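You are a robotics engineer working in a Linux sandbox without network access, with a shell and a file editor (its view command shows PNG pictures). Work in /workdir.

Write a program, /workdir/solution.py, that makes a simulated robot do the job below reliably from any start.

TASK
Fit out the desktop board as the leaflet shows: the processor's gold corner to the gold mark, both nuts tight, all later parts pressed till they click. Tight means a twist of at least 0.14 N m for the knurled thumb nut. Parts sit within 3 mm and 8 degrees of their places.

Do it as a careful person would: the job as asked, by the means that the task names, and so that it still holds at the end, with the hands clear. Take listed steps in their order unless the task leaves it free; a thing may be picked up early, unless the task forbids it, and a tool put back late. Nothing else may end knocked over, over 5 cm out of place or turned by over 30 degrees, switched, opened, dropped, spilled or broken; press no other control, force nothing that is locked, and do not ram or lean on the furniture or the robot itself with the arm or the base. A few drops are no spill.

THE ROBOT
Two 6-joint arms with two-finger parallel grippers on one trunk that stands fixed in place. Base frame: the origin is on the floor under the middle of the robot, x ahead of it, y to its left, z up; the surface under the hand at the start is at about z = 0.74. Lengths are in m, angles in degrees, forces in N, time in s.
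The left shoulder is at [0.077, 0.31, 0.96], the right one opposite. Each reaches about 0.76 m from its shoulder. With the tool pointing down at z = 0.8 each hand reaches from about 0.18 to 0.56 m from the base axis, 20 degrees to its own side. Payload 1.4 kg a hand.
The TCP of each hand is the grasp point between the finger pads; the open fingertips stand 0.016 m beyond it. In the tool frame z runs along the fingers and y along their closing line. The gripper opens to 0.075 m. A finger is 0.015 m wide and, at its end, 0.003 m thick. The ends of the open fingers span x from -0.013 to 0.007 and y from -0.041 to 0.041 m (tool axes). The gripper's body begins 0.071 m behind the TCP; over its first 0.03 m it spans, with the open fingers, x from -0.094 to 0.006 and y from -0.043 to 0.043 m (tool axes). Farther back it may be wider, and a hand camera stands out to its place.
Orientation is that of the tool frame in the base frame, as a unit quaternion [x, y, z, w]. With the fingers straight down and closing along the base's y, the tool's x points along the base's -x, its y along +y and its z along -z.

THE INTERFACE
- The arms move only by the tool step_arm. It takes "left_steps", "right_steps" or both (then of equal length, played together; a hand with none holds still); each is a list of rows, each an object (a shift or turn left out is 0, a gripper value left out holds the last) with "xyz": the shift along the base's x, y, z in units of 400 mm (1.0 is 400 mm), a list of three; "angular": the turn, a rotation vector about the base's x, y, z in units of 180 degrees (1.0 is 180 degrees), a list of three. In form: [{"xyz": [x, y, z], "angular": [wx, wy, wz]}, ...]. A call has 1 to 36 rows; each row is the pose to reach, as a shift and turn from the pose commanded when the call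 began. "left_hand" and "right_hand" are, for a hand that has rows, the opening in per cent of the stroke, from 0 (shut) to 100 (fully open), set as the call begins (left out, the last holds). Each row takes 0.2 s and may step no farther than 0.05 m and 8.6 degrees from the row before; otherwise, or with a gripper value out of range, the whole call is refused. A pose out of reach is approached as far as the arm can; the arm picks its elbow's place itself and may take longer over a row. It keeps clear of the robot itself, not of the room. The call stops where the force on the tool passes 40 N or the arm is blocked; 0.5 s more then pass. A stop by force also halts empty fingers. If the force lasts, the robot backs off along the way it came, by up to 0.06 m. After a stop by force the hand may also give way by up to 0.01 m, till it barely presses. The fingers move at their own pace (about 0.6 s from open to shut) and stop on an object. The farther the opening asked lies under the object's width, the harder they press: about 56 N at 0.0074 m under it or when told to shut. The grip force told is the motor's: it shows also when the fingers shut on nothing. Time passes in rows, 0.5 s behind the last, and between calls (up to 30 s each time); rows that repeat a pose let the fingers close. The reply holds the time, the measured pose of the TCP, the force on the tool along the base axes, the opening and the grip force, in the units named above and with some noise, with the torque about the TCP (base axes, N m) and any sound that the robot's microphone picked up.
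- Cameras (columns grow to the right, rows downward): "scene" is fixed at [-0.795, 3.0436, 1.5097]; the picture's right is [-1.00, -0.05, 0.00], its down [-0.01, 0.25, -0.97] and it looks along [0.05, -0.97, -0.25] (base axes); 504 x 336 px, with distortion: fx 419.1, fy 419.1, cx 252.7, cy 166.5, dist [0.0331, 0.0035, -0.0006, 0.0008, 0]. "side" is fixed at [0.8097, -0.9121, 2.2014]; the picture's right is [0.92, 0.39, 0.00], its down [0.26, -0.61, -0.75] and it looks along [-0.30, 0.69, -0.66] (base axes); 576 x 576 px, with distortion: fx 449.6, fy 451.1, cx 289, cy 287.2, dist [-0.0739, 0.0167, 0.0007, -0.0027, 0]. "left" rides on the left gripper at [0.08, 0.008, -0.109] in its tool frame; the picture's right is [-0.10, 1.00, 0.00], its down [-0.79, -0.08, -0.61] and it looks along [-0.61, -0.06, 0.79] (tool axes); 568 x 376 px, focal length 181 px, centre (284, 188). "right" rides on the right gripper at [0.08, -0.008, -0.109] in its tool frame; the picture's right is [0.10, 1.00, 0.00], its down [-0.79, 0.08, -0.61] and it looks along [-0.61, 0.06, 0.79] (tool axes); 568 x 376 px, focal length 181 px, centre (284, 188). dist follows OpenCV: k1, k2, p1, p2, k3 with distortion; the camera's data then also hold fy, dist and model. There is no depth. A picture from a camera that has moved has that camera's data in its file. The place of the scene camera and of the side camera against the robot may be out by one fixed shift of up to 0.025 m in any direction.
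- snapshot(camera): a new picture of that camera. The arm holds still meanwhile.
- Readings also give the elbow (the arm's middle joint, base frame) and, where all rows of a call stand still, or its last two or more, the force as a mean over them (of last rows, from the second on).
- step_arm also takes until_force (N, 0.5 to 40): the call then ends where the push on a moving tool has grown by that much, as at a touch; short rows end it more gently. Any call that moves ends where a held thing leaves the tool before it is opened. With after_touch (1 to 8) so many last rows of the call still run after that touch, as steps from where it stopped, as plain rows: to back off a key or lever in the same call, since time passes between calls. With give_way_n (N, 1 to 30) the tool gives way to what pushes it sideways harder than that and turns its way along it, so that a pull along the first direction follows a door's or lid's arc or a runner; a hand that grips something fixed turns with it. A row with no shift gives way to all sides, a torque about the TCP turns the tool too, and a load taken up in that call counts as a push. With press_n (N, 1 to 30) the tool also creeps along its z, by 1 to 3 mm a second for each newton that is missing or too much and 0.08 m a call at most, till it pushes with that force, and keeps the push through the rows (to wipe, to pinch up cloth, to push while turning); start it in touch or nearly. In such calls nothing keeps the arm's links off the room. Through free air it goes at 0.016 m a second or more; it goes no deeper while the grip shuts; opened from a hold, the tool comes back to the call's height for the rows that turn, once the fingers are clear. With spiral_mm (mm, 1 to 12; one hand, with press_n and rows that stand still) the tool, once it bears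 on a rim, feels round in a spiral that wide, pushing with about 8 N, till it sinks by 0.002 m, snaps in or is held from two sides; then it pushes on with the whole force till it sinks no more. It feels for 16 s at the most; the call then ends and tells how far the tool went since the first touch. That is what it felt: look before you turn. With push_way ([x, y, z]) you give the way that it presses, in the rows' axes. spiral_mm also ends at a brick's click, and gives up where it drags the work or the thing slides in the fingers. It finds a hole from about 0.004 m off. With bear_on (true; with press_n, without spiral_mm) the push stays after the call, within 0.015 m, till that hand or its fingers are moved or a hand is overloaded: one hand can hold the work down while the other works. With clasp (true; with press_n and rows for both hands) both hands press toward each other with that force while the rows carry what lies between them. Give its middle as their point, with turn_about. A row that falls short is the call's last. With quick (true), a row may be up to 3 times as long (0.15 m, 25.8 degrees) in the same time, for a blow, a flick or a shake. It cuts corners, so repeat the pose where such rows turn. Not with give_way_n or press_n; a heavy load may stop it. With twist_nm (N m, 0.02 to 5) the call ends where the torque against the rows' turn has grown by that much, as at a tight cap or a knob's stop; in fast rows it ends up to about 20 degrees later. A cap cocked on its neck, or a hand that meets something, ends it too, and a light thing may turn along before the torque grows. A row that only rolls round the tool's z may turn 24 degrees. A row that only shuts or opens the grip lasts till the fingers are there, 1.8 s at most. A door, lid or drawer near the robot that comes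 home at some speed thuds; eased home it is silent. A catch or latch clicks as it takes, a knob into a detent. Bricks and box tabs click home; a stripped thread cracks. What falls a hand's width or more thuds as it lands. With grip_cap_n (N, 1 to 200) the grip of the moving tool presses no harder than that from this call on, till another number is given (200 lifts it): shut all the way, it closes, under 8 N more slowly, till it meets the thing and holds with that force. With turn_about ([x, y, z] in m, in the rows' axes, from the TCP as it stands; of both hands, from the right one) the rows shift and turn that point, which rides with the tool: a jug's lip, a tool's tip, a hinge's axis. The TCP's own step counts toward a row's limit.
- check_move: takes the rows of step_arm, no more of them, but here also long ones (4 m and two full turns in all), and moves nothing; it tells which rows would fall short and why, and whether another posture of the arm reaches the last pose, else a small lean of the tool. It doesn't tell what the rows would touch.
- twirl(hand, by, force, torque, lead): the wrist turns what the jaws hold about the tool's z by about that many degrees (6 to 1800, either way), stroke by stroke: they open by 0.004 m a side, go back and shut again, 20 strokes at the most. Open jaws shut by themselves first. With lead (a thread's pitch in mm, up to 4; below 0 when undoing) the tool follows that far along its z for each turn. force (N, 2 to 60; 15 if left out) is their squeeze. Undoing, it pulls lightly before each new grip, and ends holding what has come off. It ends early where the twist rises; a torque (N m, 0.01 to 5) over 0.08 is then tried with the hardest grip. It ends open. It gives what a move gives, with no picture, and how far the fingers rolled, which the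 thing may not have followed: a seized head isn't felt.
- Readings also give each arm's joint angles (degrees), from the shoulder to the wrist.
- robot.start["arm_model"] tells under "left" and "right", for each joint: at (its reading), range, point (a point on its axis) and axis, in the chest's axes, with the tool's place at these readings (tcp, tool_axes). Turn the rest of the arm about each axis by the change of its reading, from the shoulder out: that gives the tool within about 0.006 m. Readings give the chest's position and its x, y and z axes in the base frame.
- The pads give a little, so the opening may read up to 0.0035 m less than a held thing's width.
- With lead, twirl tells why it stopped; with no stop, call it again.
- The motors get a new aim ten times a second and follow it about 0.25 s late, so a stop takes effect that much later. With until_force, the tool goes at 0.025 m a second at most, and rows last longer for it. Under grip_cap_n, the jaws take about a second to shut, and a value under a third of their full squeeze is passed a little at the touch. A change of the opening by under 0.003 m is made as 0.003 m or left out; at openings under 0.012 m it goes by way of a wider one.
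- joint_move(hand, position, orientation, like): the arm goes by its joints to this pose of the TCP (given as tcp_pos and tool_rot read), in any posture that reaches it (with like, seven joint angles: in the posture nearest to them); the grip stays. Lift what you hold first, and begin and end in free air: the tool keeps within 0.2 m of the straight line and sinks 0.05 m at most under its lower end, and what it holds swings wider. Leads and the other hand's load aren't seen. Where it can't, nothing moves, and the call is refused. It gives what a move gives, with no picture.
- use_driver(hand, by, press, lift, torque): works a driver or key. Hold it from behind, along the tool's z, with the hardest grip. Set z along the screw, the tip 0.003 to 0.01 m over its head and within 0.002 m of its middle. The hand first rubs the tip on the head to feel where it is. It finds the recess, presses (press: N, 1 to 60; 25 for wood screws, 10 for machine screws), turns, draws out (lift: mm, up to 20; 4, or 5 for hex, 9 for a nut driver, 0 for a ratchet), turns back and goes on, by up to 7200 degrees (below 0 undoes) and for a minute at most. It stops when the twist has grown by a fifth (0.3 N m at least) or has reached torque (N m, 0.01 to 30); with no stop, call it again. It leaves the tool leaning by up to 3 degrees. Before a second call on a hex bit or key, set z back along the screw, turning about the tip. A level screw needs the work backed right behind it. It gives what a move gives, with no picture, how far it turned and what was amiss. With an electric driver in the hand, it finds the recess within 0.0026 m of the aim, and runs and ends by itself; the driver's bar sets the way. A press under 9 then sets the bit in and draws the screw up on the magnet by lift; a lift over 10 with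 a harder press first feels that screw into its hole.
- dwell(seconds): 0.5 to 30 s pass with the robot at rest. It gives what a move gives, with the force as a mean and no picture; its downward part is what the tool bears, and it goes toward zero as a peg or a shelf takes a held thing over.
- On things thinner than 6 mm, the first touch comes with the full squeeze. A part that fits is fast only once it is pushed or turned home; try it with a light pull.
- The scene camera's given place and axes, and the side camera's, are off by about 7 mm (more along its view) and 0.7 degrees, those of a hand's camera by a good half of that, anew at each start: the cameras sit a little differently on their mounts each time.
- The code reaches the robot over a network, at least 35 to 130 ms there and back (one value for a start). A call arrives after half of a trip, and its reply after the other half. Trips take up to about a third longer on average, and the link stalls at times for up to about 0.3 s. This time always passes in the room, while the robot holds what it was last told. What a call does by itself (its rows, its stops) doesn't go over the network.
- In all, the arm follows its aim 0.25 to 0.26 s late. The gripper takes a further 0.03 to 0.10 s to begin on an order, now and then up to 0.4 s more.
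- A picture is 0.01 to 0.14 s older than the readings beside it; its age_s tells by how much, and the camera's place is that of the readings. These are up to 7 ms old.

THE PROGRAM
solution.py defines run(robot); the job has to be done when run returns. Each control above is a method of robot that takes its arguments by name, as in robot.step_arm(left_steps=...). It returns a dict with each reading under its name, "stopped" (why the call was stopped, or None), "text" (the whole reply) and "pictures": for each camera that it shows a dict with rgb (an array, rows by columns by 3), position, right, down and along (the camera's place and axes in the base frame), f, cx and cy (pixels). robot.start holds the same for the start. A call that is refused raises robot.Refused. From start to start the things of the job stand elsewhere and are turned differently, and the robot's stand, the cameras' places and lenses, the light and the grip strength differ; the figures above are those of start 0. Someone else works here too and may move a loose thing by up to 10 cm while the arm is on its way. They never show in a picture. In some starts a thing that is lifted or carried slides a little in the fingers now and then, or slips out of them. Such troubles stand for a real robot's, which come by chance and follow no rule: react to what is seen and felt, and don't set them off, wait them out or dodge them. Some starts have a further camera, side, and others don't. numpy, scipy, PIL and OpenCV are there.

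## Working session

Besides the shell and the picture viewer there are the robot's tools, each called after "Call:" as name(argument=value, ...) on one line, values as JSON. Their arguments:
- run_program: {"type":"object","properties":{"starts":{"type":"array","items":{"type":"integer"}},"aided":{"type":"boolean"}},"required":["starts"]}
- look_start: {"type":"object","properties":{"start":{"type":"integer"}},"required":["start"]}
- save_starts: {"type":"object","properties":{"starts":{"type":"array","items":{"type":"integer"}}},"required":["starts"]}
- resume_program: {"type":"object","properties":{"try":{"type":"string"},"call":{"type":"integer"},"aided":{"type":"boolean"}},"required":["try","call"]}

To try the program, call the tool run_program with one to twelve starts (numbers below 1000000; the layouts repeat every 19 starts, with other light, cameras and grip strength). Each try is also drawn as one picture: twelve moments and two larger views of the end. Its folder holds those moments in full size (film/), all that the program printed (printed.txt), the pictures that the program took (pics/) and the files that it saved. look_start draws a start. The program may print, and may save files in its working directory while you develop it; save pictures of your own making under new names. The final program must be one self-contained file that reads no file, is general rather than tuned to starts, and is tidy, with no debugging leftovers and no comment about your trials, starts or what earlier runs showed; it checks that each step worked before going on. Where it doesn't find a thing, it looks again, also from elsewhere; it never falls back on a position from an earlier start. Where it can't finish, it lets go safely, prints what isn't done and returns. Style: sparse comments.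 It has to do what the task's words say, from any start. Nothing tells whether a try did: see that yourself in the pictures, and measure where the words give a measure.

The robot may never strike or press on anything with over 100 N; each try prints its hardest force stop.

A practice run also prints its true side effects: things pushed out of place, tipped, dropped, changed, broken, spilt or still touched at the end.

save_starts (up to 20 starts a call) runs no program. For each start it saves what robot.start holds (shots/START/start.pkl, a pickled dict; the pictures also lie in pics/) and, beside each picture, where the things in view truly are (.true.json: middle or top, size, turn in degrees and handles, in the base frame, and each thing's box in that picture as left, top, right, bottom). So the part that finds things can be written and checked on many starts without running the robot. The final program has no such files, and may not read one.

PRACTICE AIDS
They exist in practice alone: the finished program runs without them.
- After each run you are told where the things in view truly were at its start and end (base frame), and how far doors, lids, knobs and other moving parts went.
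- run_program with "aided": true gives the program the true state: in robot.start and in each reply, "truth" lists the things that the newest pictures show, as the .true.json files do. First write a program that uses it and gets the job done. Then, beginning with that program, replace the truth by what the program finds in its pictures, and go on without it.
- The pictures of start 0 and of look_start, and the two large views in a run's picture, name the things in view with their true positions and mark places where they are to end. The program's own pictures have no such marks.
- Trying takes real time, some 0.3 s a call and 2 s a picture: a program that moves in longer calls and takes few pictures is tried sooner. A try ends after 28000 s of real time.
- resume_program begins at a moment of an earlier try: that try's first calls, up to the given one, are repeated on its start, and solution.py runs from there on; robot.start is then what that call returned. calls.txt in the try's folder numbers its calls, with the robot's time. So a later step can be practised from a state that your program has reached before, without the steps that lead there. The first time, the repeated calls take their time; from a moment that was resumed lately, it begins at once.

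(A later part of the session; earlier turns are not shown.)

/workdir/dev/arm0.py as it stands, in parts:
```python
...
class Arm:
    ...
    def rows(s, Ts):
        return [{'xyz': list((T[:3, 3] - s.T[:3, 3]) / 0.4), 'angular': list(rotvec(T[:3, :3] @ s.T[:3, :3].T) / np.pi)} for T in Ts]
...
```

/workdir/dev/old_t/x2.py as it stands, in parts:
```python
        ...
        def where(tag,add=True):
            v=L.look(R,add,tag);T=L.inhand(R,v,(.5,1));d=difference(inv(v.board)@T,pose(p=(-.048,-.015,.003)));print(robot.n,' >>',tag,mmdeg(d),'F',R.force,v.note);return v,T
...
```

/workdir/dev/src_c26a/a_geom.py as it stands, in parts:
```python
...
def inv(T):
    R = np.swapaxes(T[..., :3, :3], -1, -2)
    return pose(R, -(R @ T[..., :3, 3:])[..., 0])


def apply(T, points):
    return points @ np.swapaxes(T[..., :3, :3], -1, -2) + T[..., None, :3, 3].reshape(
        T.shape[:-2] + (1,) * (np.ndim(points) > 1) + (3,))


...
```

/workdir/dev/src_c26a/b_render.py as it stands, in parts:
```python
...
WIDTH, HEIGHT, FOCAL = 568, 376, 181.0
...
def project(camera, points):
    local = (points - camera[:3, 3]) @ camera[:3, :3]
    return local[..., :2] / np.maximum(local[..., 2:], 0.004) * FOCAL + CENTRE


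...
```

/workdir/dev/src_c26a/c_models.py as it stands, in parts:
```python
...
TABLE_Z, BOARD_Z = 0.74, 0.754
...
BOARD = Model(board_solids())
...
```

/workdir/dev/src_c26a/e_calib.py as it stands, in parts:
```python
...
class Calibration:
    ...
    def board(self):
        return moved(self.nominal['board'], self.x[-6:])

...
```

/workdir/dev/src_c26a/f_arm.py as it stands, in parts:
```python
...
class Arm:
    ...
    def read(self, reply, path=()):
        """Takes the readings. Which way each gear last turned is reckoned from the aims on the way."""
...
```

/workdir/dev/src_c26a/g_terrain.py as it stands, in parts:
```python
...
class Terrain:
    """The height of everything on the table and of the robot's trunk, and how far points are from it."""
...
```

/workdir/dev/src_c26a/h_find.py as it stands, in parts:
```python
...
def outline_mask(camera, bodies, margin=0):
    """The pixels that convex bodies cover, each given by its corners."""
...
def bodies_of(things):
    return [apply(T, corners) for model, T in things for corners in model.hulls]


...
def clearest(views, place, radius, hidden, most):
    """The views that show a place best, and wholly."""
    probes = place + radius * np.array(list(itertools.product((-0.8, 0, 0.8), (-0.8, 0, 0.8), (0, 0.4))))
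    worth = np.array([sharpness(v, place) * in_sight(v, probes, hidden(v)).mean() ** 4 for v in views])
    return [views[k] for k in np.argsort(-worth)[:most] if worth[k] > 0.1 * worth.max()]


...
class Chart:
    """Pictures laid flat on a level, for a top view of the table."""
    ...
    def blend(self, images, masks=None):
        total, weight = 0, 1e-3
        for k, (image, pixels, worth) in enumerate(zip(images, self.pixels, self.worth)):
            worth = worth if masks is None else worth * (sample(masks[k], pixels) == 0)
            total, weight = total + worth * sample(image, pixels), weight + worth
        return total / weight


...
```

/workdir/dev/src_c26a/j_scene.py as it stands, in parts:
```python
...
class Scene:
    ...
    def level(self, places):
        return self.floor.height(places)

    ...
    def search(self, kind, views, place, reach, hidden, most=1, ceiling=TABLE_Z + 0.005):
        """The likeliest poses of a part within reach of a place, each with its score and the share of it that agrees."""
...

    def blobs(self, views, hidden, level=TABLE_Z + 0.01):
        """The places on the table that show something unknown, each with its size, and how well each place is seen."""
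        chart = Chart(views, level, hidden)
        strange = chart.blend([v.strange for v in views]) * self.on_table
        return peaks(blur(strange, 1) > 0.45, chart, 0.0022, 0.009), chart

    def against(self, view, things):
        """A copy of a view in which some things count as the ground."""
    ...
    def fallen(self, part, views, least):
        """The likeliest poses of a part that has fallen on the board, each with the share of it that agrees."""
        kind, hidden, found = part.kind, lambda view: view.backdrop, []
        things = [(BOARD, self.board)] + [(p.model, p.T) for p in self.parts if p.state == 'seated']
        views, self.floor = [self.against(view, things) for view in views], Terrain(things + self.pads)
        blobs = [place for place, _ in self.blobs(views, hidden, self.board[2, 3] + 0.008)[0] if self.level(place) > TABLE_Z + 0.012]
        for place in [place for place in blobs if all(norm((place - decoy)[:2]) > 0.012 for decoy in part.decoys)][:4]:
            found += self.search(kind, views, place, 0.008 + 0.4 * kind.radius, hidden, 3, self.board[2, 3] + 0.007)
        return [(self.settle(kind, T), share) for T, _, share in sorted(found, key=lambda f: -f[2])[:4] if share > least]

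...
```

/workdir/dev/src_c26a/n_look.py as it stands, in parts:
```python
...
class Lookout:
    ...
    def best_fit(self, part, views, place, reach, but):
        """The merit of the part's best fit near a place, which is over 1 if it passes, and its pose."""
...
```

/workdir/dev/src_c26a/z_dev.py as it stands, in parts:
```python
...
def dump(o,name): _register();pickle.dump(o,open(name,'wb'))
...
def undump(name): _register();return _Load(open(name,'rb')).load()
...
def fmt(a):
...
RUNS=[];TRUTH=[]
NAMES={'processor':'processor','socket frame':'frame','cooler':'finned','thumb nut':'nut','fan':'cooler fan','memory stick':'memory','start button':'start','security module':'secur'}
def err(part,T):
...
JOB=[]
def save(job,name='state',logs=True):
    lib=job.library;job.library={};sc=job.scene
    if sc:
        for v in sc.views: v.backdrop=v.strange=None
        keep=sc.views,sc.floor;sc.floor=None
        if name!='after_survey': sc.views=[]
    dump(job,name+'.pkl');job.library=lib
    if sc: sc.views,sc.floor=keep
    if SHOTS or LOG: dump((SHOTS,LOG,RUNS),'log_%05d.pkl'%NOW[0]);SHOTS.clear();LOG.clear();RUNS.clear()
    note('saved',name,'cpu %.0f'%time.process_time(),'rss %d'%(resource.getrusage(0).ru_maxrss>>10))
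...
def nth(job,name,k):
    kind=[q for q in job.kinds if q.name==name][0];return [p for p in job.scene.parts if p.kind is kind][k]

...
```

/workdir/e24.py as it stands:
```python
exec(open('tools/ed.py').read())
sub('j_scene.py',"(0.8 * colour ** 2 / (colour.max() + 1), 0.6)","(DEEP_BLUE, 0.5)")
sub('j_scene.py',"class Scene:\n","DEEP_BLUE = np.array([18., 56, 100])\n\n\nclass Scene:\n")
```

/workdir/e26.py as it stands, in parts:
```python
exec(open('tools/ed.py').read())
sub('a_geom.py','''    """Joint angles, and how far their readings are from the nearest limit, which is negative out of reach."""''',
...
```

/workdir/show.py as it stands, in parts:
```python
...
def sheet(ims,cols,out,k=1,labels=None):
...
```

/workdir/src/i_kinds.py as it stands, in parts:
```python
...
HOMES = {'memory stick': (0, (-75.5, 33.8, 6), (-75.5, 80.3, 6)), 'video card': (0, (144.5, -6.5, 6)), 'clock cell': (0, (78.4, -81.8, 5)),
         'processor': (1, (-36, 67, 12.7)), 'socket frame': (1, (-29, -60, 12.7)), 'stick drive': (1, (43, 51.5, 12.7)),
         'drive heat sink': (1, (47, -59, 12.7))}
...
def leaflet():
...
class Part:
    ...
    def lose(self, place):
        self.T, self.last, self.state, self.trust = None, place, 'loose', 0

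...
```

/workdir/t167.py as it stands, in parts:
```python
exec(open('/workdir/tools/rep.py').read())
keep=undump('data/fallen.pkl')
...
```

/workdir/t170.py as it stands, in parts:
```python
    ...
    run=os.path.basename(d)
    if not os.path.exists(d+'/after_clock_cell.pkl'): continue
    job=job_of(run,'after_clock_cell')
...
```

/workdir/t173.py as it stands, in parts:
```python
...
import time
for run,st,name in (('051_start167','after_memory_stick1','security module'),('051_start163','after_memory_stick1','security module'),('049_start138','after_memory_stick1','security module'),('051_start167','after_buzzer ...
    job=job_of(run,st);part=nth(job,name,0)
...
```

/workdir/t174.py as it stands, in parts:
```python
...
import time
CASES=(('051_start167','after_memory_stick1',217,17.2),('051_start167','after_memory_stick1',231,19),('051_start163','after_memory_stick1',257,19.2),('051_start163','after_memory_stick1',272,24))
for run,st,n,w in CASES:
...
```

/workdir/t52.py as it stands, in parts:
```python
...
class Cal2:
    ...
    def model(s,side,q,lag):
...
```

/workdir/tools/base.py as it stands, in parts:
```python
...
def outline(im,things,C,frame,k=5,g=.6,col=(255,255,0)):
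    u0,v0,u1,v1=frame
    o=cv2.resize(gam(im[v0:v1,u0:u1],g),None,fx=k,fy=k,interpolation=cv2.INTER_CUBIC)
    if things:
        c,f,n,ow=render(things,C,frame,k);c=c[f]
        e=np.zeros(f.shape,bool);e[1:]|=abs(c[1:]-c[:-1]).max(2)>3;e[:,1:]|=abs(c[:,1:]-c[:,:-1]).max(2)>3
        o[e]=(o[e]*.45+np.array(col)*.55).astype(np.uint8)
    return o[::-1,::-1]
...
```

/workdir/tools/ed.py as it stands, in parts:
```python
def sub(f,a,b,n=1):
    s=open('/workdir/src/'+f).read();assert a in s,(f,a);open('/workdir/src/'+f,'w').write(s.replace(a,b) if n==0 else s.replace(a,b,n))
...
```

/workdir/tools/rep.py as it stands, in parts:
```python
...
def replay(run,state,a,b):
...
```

```bash
cd /workdir && cat > t177.py <<'EOF'
exec(open('/workdir/tools/rep.py').read())
CASES=[('051_start154','after_survey',68,80,'processor',0),('051_start156','after_memory_stick1',245,262,'start button',0),('051_start161','after_clock_cell',240,256,'stick drive',0),('051_start153','after_buzzer',646,664,'start button',0)]
keep=[]
for run,st,a,b,name,k in CASES:
    try:
        job,V=replay(run,st,a,b)
    except Exception as e:
        print(run,e,[f.split('/')[-1] for f in glob.glob('runs/%s/*.pkl'%run)]);continue
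    tr=[t for v in V for t in (v.truth or []) if name.split()[0] in t['name'].lower()]
    print(run,len(V),[v.n for v in V],tr[:1])
    keep.append((job,V,name,k))
for job,V,_,_ in keep:
    for h in job.hands.values(): h.robot=None
dump(keep,'data/fallen2.pkl')
EOF
grep -n "def dump\|def undump" -A8 src/z_dev.py tools/base.py | head -40; (ulimit -v 3000000; timeout 300 python3 -u t177.py)
```

```text
src/z_dev.py:30:def dump(o,name): _register();pickle.dump(o,open(name,'wb'))
src/z_dev.py-31-class _Load(pickle.Unpickler):
src/z_dev.py-32-    def find_class(s,m,n): return globals()[n] if m in('sol','__main__') and n in globals() else super().find_class(m,n)
src/z_dev.py:33:def undump(name): _register();return _Load(open(name,'rb')).load()
src/z_dev.py-34-def mmdeg(d): return np.r_[d[:3]*1e3,d[3:]/DEG]
src/z_dev.py-35-
src/z_dev.py-36-def fmt(a):
src/z_dev.py-37-    if isinstance(a,list) and a and isinstance(a[0],float): return ' '.join('%.1f'%x for x in a)+';'
src/z_dev.py-38-    if isinstance(a,(list,tuple)): return '('+' '.join(fmt(x) for x in a)+')'
src/z_dev.py-39-    if isinstance(a,np.ndarray):
src/z_dev.py-40-        if a.shape==(4,4): return 'at%s z%s y%s'%((a[:3,3]*1e3).round().astype(int),a[:3,2].round(2),a[:3,1].round(2))
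src/z_dev.py-41-        if a.shape==(6,) and a.dtype.kind=='i': return ''.join('+' if x>0 else '-' for x in a)
051_start154 5 [70, 72, 75, 77, 80] [{'name': 'desktop processor', 'centre': [0.483, -0.013, 0.763], 'size': [0.04, 0.04, 0.007], 'yaw': -95.0, 'tilt': 14, 'foot_top_z': [0.754, 0.771]}]
051_start156 6 [249, 251, 253, 255, 258, 261] []
051_start161 6 [244, 246, 248, 250, 252, 254] [{'name': 'red memory stick', 'centre': [0.406, 0.288, 0.763], 'size': [0.007, 0.133, 0.034], 'yaw': -89.0, 'tilt': 0, 'foot_top_z': [0.746, 0.78]}]
051_start153 6 [650, 653, 655, 657, 660, 663] []
```

```bash
cd /workdir && cat > t178.py <<'EOF'
exec(open('/workdir/tools/rep.py').read())
keep=undump('data/fallen2.pkl');rows=[]
for i,(job,V,name,k) in enumerate(keep):
    KINDS=leaflet();JOB[:]=[job]
    sc=job.scene;sc.floor=Terrain([(BOARD,sc.board)]+sc.pads);part=nth(job,name,k);part.lose(None);V=V[:6]
    t=time.time();f=sc.fallen(part,V,0.05);print(name,'%.1fs'%(time.time()-t),[(fmt(T),round(s,2)) for T,s in f][:3])
    things=[(BOARD,sc.board)]+[(p.model,p.T) for p in sc.parts if p.state=='seated'];row=[];row2=[]
    W=[sc.against(v,things) for v in V]
    print('   blobs',[(fmt(p),round(s*1e3,1)) for p,s in sc.blobs(W,lambda v:v.backdrop,sc.board[2,3]+.008)[0] if sc.level(p)>TABLE_Z+.012])
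    for v,w in list(zip(V,W))[:3]:
        u,y=np.clip(project(v.camera,sc.board[:3,3][None])[0],(130,110),(WIDTH-130,HEIGHT-110)).astype(int)
        im=v.pixels.copy();im2=np.uint8(im*0.5+np.where(w.backdrop,0,w.strange)[...,None]*np.array([127,127,0]))
        for I in (im,im2): row.append(cv2.resize(I[y-110:y+110,u-130:u+130][::-1,::-1,::-1],None,fx=1.25,fy=1.25))
    rows.append(np.hstack(row))
cv2.imwrite('v/a.png',np.vstack(rows))
EOF
(ulimit -v 3000000; timeout 300 python3 -u t178.py)
```

```text
processor 1.7s []
   blobs [('[ 0.5  -0.38  0.76]', 14.5), ('[ 0.43 -0.39  0.76]', 12.8)]
start button 2.0s []
   blobs []
stick drive 2.2s [('at[ 365 -304  751] z[ 0.12 -0.06  0.99] y[ 0.99 -0.09 -0.13]', np.float64(0.35)), ('at[ 367 -302  751] z[ 0.14 -0.04  0.99] y[-0.95  0.29  0.15]', np.float64(0.35))]
   blobs [('[ 0.34 -0.29  0.76]', 19.1), ('[ 0.33 -0.43  0.76]', 14.6)]
start button 2.2s []
   blobs [('[ 0.48 -0.42  0.76]', 16.2)]
```

View /workdir/v/a.png

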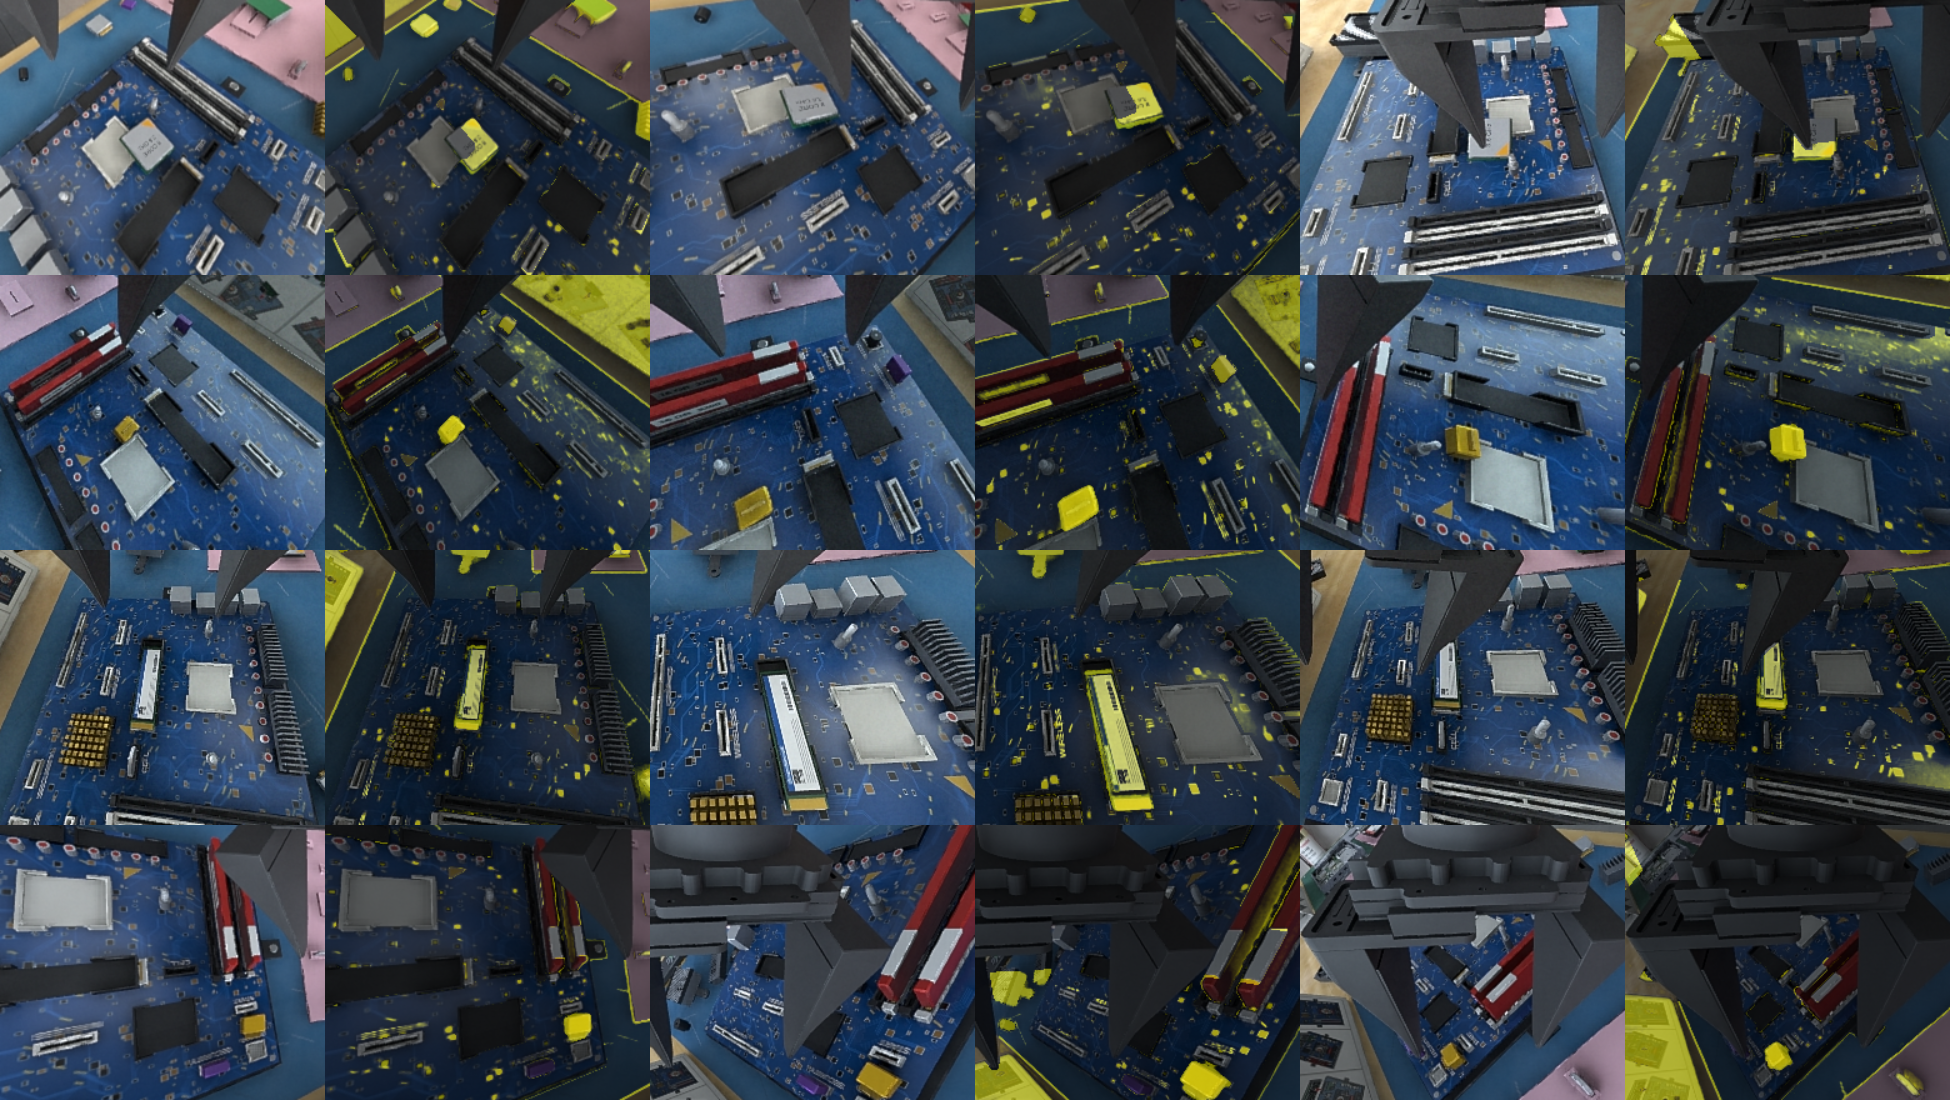

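```bash
cd /workdir && grep -n "def peaks" -A16 src/h_find.py; grep -n "class Chart" -A34 src/h_find.py; grep -n "TABLE_Z *[=,]" src/*.py | head -3
```

```text
190:def peaks(mask, chart, least, apart):
191-    """The innermost points of the patches of a chart, each with its distance from the patch's edge."""
192-    depth, found = blur(cv2.distanceTransform(np.uint8(mask), cv2.DIST_L2, 3) * chart.PITCH, 0.8), []
193-    while len(found) < 30 and depth.max() > least:
194-        _, size, _, at = cv2.minMaxLoc(depth)
195-        found.append((chart.points[at[::-1]].astype(float), size))
196-        cv2.circle(depth, at, int((apart + 1.5 * size) / chart.PITCH), 0, -1)
197-    return found
198-
199-
200-def best_place(chart, votes, yaws, boxes):
201-    """The pose at which rectangles, each with its x and y bounds and a weight, cover the most votes."""
202-    half, found = int(norm(abs(np.array([b[:2] for b in boxes])).max(2)).max() / chart.PITCH) + 2, []
203-    for yaw in yaws:
204-        kernel = np.zeros((2 * half + 1,) * 2, np.float32)
205-        for (a, b), (c, d), weight in boxes:
206-            corners = np.array([(a, c), (b, c), (b, d), (a, d)]) @ rz(yaw)[1::-1, :2].T / chart.PITCH + half
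166:class Chart:
167-    """Pictures laid flat on a level, for a top view of the table."""
168-
169-    PITCH, SHAPE = 2 * Terrain.PITCH, (Terrain.SHAPE[0] // 2, Terrain.SHAPE[1] // 2)
170-
171-    def __init__(self, views, level, hidden):
172-        cells = np.stack(np.indices(self.SHAPE), -1)
173-        self.points = np.dstack([Terrain.CORNER + cells * self.PITCH, np.full(self.SHAPE, level)]).astype(np.float32)
174-        self.views, self.pixels = views, [project(v.camera, self.points).astype(np.float32) for v in views]
175-        self.worth = [np.float32(sharpness(v, self.points) * in_sight(v, self.points, hidden(v))) for v in views]
176-        self.seen = np.max(self.worth, 0)
177-
178-    def blend(self, images, masks=None):
179-        total, weight = 0, 1e-3
180-        for k, (image, pixels, worth) in enumerate(zip(images, self.pixels, self.worth)):
181-            worth = worth if masks is None else worth * (sample(masks[k], pixels) == 0)
182-            total, weight = total + worth * sample(image, pixels), weight + worth
183-        return total / weight
184-
185-
186-def morph(mask, operation, size):
187-    return cv2.morphologyEx(mask.astype(np.uint8), operation, np.ones((int(size / Chart.PITCH) | 1,) * 2)) > 0
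188-
189-
190-def peaks(mask, chart, least, apart):
191-    """The innermost points of the patches of a chart, each with its distance from the patch's edge."""
192-    depth, found = blur(cv2.distanceTransform(np.uint8(mask), cv2.DIST_L2, 3) * chart.PITCH, 0.8), []
193-    while len(found) < 30 and depth.max() > least:
194-        _, size, _, at = cv2.minMaxLoc(depth)
195-        found.append((chart.points[at[::-1]].astype(float), size))
196-        cv2.circle(depth, at, int((apart + 1.5 * size) / chart.PITCH), 0, -1)
197-    return found
198-
199-
200-def best_place(chart, votes, yaws, boxes):
src/c_models.py:9:TABLE_Z, BOARD_Z = 0.74, 0.754
```

```bash
cd /workdir && cat > e27.py <<'EOF'
exec(open('tools/ed.py').read())
sub('j_scene.py', """    def blobs(self, views, hidden, level=TABLE_Z + 0.01):
        \"\"\"The places on the table that show something unknown, each with its size, and how well each place is seen.\"\"\"
        chart = Chart(views, level, hidden)
        strange = chart.blend([v.strange for v in views]) * self.on_table
""", """    def blobs(self, views, hidden, on_board=False):
        \"\"\"The places on the table or the board that show something unknown, each with its size, and how well each place is seen.\"\"\"
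        chart = Chart(views, (self.board[2, 3] if on_board else TABLE_Z) + 0.01, hidden)
        zone = (abs(apply(inv(self.board), chart.points)[..., :2]) < 0.124).all(-1) if on_board else self.on_table
        strange = chart.blend([v.strange for v in views]) * zone
""")
sub('j_scene.py', """        blobs = [place for place, _ in self.blobs(views, hidden, self.board[2, 3] + 0.008)[0] if self.level(place) > TABLE_Z + 0.012]
        for place in [place for place in blobs if all(""", """        for place in [place for place, _ in self.blobs(views, hidden, True)[0] if all(""")
EOF
python3 e27.py; grep -n "^BOARD\|def board" -A3 src/c_models.py | head; ./mk.sh x9.py; cat > t178.py <<'EOF'
exec(open('/workdir/tools/rep.py').read())
keep=undump('data/fallen2.pkl')+undump('data/fallen.pkl');rows=[]
for i,(job,V,name,k) in enumerate(keep):
    if i==5: continue
    KINDS=leaflet();JOB[:]=[job]
    sc=job.scene;sc.floor=Terrain([(BOARD,sc.board)]+sc.pads);part=nth(job,name,k*(i!=7));part.lose(None);V=V[:6]
    for n in (1,len(V)):
        t=time.time();f=sc.fallen(part,V[:n],0.05);print(name,n,'%.1fs'%(time.time()-t),[(fmt(T),round(float(s),2)) for T,s in f][:2])
    if f:
        part.T,part.trust,part.state=f[0][0],f[0][1],'astray'
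        v=clearest(V,part.middle,part.kind.radius,lambda v:v.blocked|outline_mask(v.camera,bodies_of(v.hand)),1)
        def note(*a,**k):
            if a[0]=='examine': print('  ',' '.join(fmt(x) for x in a))
        m,T=job.best_fit(part,v,part.middle,.006,[part]);print('  ',fmt((m,T)))
        if T is not None:
            px=project(v[0].camera,apply(T,part.model.middle));u,w=int(np.clip(px[0],60,508)),int(np.clip(px[1],60,316))
            rows.append(outline(v[0].pixels,[(part.model,T)],v[0].camera,(u-60,w-60,u+60,w+60),3))
        def note(*a,**k): pass
        part.lose(None)
    print('   others',[(p.kind.name[:5],round(float(g[0][1]),2)) for p in sc.parts if p.state=='loose' and p.kind is not part.kind for g in [sc.fallen(p,V,.25)] if g])
sheet(rows,4,'v/a.png',1)
EOF
(ulimit -v 3000000; timeout 500 python3 -u t178.py)
```

```text
30:def board_solids():
31-    solids = [box(244, 244, (-1.6, 0), BLUE), box(255, 255, (-14, -8.7), BLACK), box(23, 299, (-14, -10.5), BLACK)]
32-    solids += [disc((0, y), 9, (-11, -7.2), WHITE) for y in (-139.7, 139.7)]
33-    solids += [disc((x, y), 6, (0, 1.5), SILVER, hard=False) for x in (-116, 116) for y in (-116, 116)]
--
55:BOARD = Model(board_solids())
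56-
57-
58-FOAMS = {'network card': ((3, -36), (38, 61), 27), 'wireless module': ((-61, -36), (17, 36), 23),
processor 1 0.4s []
processor 5 1.7s [('at[ 627 -157  750] z[ 0.36 -0.36  0.86] y[ 0.71  0.71 -0.  ]', 0.11), ('at[ 628 -157  751] z[ 0.02 -0.39  0.92] y[ 0.68 -0.67 -0.3 ]', 0.11)]
   examine processor ((0.35 0.80 0.11)) at[ 623 -161  751] z[ 0.23 -0.54  0.81] y[0.77 0.61 0.18] 
   (0 None)
   others [('coole', 0.72), ('thumb', 0.66), ('thumb', 0.66), ('fan', 0.52), ('long ', 0.65), ('long ', 0.65), ('secur', 0.29), ('buzze', 0.66), ('wirel', 0.53), ('netwo', 0.41)]
start button 1 0.4s [('at[468  -9 763] z[0.99 0.14 0.08] y[ 0.11 -0.96  0.26]', 0.58), ('at[477   2 759] z[ 0.18 -0.9   0.39] y[-0.98 -0.19  0.02]', 0.55)]
start button 6 1.7s [('at[476   3 759] z[ 0.22 -0.89  0.4 ] y[-0.97 -0.24  0.01]', 0.55), ('at[474 -16 763] z[0.39 0.92 0.  ] y[ 0.88 -0.37  0.28]', 0.55)]
   examine start button ((0.59 0.74 0.58) (0.58 0.48 0.60) (0.63 0.62 0.55) (0.48 0.41 0.56)) at[478   2 759] z[ 0.13 -0.92  0.37] y[-0.99 -0.13  0.04] 
   (1.00 at[478   2 759] z[ 0.13 -0.92  0.37] y[-0.99 -0.13  0.04])
   others [('secur', 0.27)]
stick drive 1 0.4s []
stick drive 6 2.3s []
   others []
start button 1 0.4s [('at[652  26 761] z[-1.    0.05 -0.  ] y[0.05 1.   0.  ]', 0.85), ('at[638  15 761] z[ 0.29  0.96 -0.  ] y[ 0.96 -0.29  0.  ]', 0.84)]
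start button 6 1.8s [('at[653  24 761] z[-0.99  0.15  0.  ] y[0.15 0.99 0.  ]', 0.8), ('at[640  37 761] z[ 0.2  -0.98 -0.  ] y[-0.98 -0.2  -0.  ]', 0.72)]
   examine start button ((1.05 0.95 0.80) (1.01 0.93 0.88) (0.72 0.70 0.82) (0.70 0.95 0.78)) at[653  24 762] z[-0.99  0.11 -0.02] y[ 0.11  0.99 -0.01] 
   (1.60 at[653  24 762] z[-0.99  0.11 -0.02] y[ 0.11  0.99 -0.01])
   others [('coole', 0.36), ('thumb', 0.52), ('thumb', 0.52), ('long ', 0.4), ('long ', 0.4), ('buzze', 0.3)]
clock cell 1 0.4s []
clock cell 6 2.1s []
   others []
memory stick 1 0.5s []
memory stick 6 2.7s []
   others []
memory stick 1 0.8s [('at[471  59 782] z[ 0.13 -0.92  0.36] y[0.24 0.38 0.89]', 0.63), ('at[478  63 766] z[ 0.05 -1.    0.04] y[-0.02  0.04  1.  ]', 0.62)]
memory stick 6 4.2s [('at[474  62 766] z[ 0.07 -0.95  0.31] y[0.01 0.31 0.95]', 0.64), ('at[472  63 766] z[ 0.07 -0.95  0.31] y[0.01 0.31 0.95]', 0.63)]
   examine memory stick ((1.09 0.90 0.62) (1.07 0.91 0.62) (1.01 0.73 0.64) (0.89 0.87 0.63) (0.86 0.75 0.61)) at[474  63 769] z[ 0.1  -0.98 -0.15] y[-0.05 -0.15  0.99] 
   (1.62 at[474  63 769] z[ 0.1  -0.98 -0.15] y[-0.05 -0.15  0.99])
   others []
network card 1 0.4s [('at[572 -88 763] z[ 0.98 -0.19 -0.04] y[0.2  0.97 0.11]', 0.6), ('at[571 -88 763] z[ 0.98 -0.19 -0.04] y[0.2  0.97 0.11]', 0.59)]
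network card 6 2.1s [('at[573 -88 763] z[ 0.97 -0.24 -0.04] y[0.24 0.96 0.11]', 0.58), ('at[571 -89 763] z[ 0.98 -0.19 -0.04] y[0.2  0.97 0.11]', 0.57)]
   examine network card ((0.74 0.59 0.61) (0.74 0.59 0.58) (0.72 0.58 0.59) (0.69 0.59 0.60) (0.65 0.53 0.59)) at[572 -89 759] z[ 0.97 -0.24  0.07] y[0.23 0.97 0.05] 
   (1.09 at[572 -89 759] z[ 0.97 -0.24  0.07] y[0.23 0.97 0.05])
   others [('thumb', 0.69), ('thumb', 0.69), ('long ', 0.37), ('long ', 0.37)]
```

View /workdir/v/a.png

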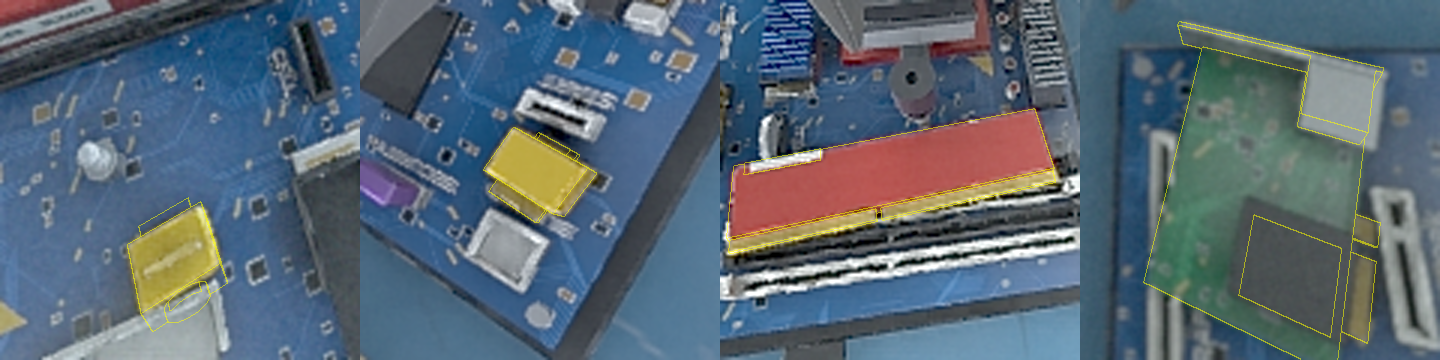

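```bash
cd /workdir && grep -n "class Match" -A75 src/h_find.py; cat > t179.py <<'EOF'
exec(open('/workdir/tools/rep.py').read())
keep=undump('data/fallen2.pkl')+undump('data/fallen.pkl');rows=[]
for i in (0,2,4,6):
    job,V,name,k=keep[i]
    KINDS=leaflet();JOB[:]=[job]
    sc=job.scene;part=nth(job,name,k);part.lose(None);V=V[:6]
    things=[(BOARD,sc.board)]+[(p.model,p.T) for p in sc.parts if p.state=='seated'];sc.floor=Terrain(things+sc.pads)
    W=[sc.against(v,things) for v in V];hid=lambda v:v.backdrop
    B=sc.blobs(W,hid,True)[0]
    print(name,part.decoys,[(fmt(p*1e3),round(s*1e3,1)) for p,s in B][:6])
    for p,s in B[:2]:
        print('   ',[(fmt(T),round(float(a*1e6)),round(float(b),2)) for T,a,b in sc.search(part.kind,W,p,.008+.4*part.kind.radius,hid,3,sc.board[2,3]+.007)])
EOF
(ulimit -v 3000000; timeout 500 python3 -u t179.py)
```

```text
103:class Match:
104-    """Rates poses of one model near a place by the colours in a few views."""
105-
106-    def __init__(self, skin, views, place, radius, hidden):
107-        self.skin, self.sheets = skin, []
108-        for view in views:
109-            frame = window(view.camera, place + radius * np.array(list(itertools.product((-1, 1), (-1, 1), (-0.4, 0.6)))), 2)
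110-            if min(frame[2] - frame[0], frame[3] - frame[1]) > 4:
111-                votes = Votes(view, frame, hidden(view))
112-                sheets = [blur(votes.of(colour), 0.6) for colour in skin.palette] + [votes.open]
113-                self.sheets.append((view.camera, frame, np.pad(sheets, ((0, 0), (1, 1), (1, 1))), sharpness(view, place)))
114-
115-    def rate(self, poses, scale=1.0):
116-        """The area that agrees less the area that doesn't, and the whole area in sight."""
117-        middle = self.skin.points.mean(0)
118-        points = middle + scale * (self.skin.points - middle)
119-        score, area, weight = np.zeros(len(poses)), np.zeros(len(poses)), 1e-9
120-        for camera, frame, sheets, worth in self.sheets:
121-            M = (inv(camera) @ poses).astype(np.float32)
122-            local = M[:, :3, :3] @ np.float32(points.T) + M[:, :3, 3:]
123-            depth = np.maximum(local[:, 2], 0.004)
124-            u, v = [np.clip(local[:, k] / depth * FOCAL + np.float32(CENTRE[k] - frame[k] + 1.5), 0,
125-                            sheets.shape[2 - k] - 1).astype(np.int32) for k in (0, 1)]
126-            eye = apply(inv(M), np.zeros((1, 3)))[:, 0] - middle
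127-            facing = np.maximum(np.float32(eye / norm(eye)[:, None]) @ np.float32(self.skin.normals.T), 0) * scale ** 2
128-            score += worth * (facing * sheets[self.skin.shades, v, u]).sum(1)
129-            area += worth * (facing * sheets[-1, v, u]).sum(1)
130-            weight += worth
131-        return score / weight, area / weight
132-
133-    def climb(self, poses, step, angle):
134-        """Moves each pose over the table to where it rates best."""
135-        steps = np.vstack([np.zeros(4), np.eye(4), -np.eye(4)])
136-        for size in (1, 1, 1, 0.5, 0.5, 0.25):
137-            tries = pose(rz(steps[:, 3] * angle * size) @ poses[:, None, :3, :3], 0 * X)
138-            centres = apply(poses, self.skin.points.mean(0, keepdims=True)) + steps[:, :3] * (1, 1, 0) * step * size
139-            tries[..., :3, 3] = centres - tries[..., :3, :3] @ self.skin.points.mean(0)
140-            score = self.rate(tries.reshape(-1, 4, 4))[0].reshape(len(poses), -1)
141-            poses = tries[np.arange(len(poses)), score.argmax(1)]
142-        return poses, score.max(1)
143-
144-
145-def sharpness(view, points):
146-    """Pixels to the square millimetre of ground."""
147-    sight = points - view.camera[:3, 3]
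148-    depth = sight @ view.camera[:3, 2]
149-    return np.where(depth > 0.02, np.maximum(-sight[..., 2], 0) * (FOCAL * MM) ** 2 / np.maximum(depth, 0.02) ** 3, 0) * (
150-        depth / norm(sight)) ** 3
151-
152-
153-def clearest(views, place, radius, hidden, most):
154-    """The views that show a place best, and wholly."""
155-    probes = place + radius * np.array(list(itertools.product((-0.8, 0, 0.8), (-0.8, 0, 0.8), (0, 0.4))))
156-    worth = np.array([sharpness(v, place) * in_sight(v, probes, hidden(v)).mean() ** 4 for v in views])
157-    return [views[k] for k in np.argsort(-worth)[:most] if worth[k] > 0.1 * worth.max()]
158-
159-
160-def in_sight(view, points, hidden):
161-    u, v = np.moveaxis(np.round(project(view.camera, points)).astype(int), -1, 0)
162-    inside = (u > 1) & (u < WIDTH - 2) & (v > 1) & (v < HEIGHT - 2) & ((points - view.camera[:3, 3]) @ view.camera[:3, 2] > 0.01)
163-    return inside & (hidden[np.where(inside, v, 0), np.where(inside, u, 0)] == 0)
164-
165-
166-class Chart:
167-    """Pictures laid flat on a level, for a top view of the table."""
168-
169-    PITCH, SHAPE = 2 * Terrain.PITCH, (Terrain.SHAPE[0] // 2, Terrain.SHAPE[1] // 2)
170-
171-    def __init__(self, views, level, hidden):
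172-        cells = np.stack(np.indices(self.SHAPE), -1)
173-        self.points = np.dstack([Terrain.CORNER + cells * self.PITCH, np.full(self.SHAPE, level)]).astype(np.float32)
174-        self.views, self.pixels = views, [project(v.camera, self.points).astype(np.float32) for v in views]
175-        self.worth = [np.float32(sharpness(v, self.points) * in_sight(v, self.points, hidden(v))) for v in views]
176-        self.seen = np.max(self.worth, 0)
177-
178-    def blend(self, images, masks=None):
processor [] [('[485.    -5.   765.16]', 9.9), ('[497.   -23.   765.16]', 6.9), ('[ 626.   -143.    765.16]', 5.4), ('[ 611.   -146.    765.16]', 4.5)]
    [('at[485  -9 755] z[0. 0. 1.] y[0.29 0.96 0.  ]', -81, -0.05), ('at[485  -9 755] z[0. 0. 1.] y[-0.96  0.29  0.  ]', -102, -0.07), ('at[484  -6 755] z[0. 0. 1.] y[ 1.  -0.1  0. ]', -111, -0.07)]
    [('at[484 -10 755] z[0. 0. 1.] y[0.34 0.94 0.  ]', -76, -0.05), ('at[486 -12 755] z[0. 0. 1.] y[-0.15  0.99  0.  ]', -93, -0.06), ('at[484 -10 755] z[0. 0. 1.] y[-0.92  0.38  0.  ]', -97, -0.06)]
stick drive [] [('[524.   -77.   764.94]', 7.3), ('[524.   -98.   764.94]', 7.0), ('[524.   -56.   764.94]', 5.5), ('[ 524.   -119.    764.94]', 4.2)]
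    [('at[526 -89 757] z[0. 0. 1.] y[0. 1. 0.]', 43, 0.03), ('at[525 -94 757] z[0. 0. 1.] y[-0. -1.  0.]', -274, -0.17), ('at[534 -89 755] z[0. 0. 1.] y[-0.43  0.9   0.  ]', -711, -0.44)]
    [('at[525 -90 757] z[0. 0. 1.] y[-0.  1.  0.]', -37, -0.02), ('at[524 -93 757] z[0. 0. 1.] y[-0. -1.  0.]', -362, -0.21), ('at[537 -83 755] z[0. 0. 1.] y[-0.71  0.71  0.  ]', -1006, -0.59)]
clock cell [] [('[ 512.   -137.    764.22]', 3.8)]
    [('at[ 507 -155  761] z[0. 0. 1.] y[0.05 1.   0.  ]', -45, -0.83), ('at[ 496 -125  754] z[0. 0. 1.] y[-0.67 -0.74  0.  ]', -120, -0.54), ('at[ 495 -124  756] z[-0.1 -1.   0. ] y[-1.   0.1  0. ]', -128, -0.46)]
memory stick [] [('[ 524.   -116.    764.99]', 5.2)]
    [('at[ 569 -143  755] z[0. 0. 1.] y[0.86 0.51 0.  ]', -347, -0.59), ('at[ 569 -144  755] z[0. 0. 1.] y[-0.86 -0.51  0.  ]', -380, -0.61), ('at[ 483 -150  755] z[0. 0. 1.] y[ 1. -0.  0.]', -758, -0.69)]
```

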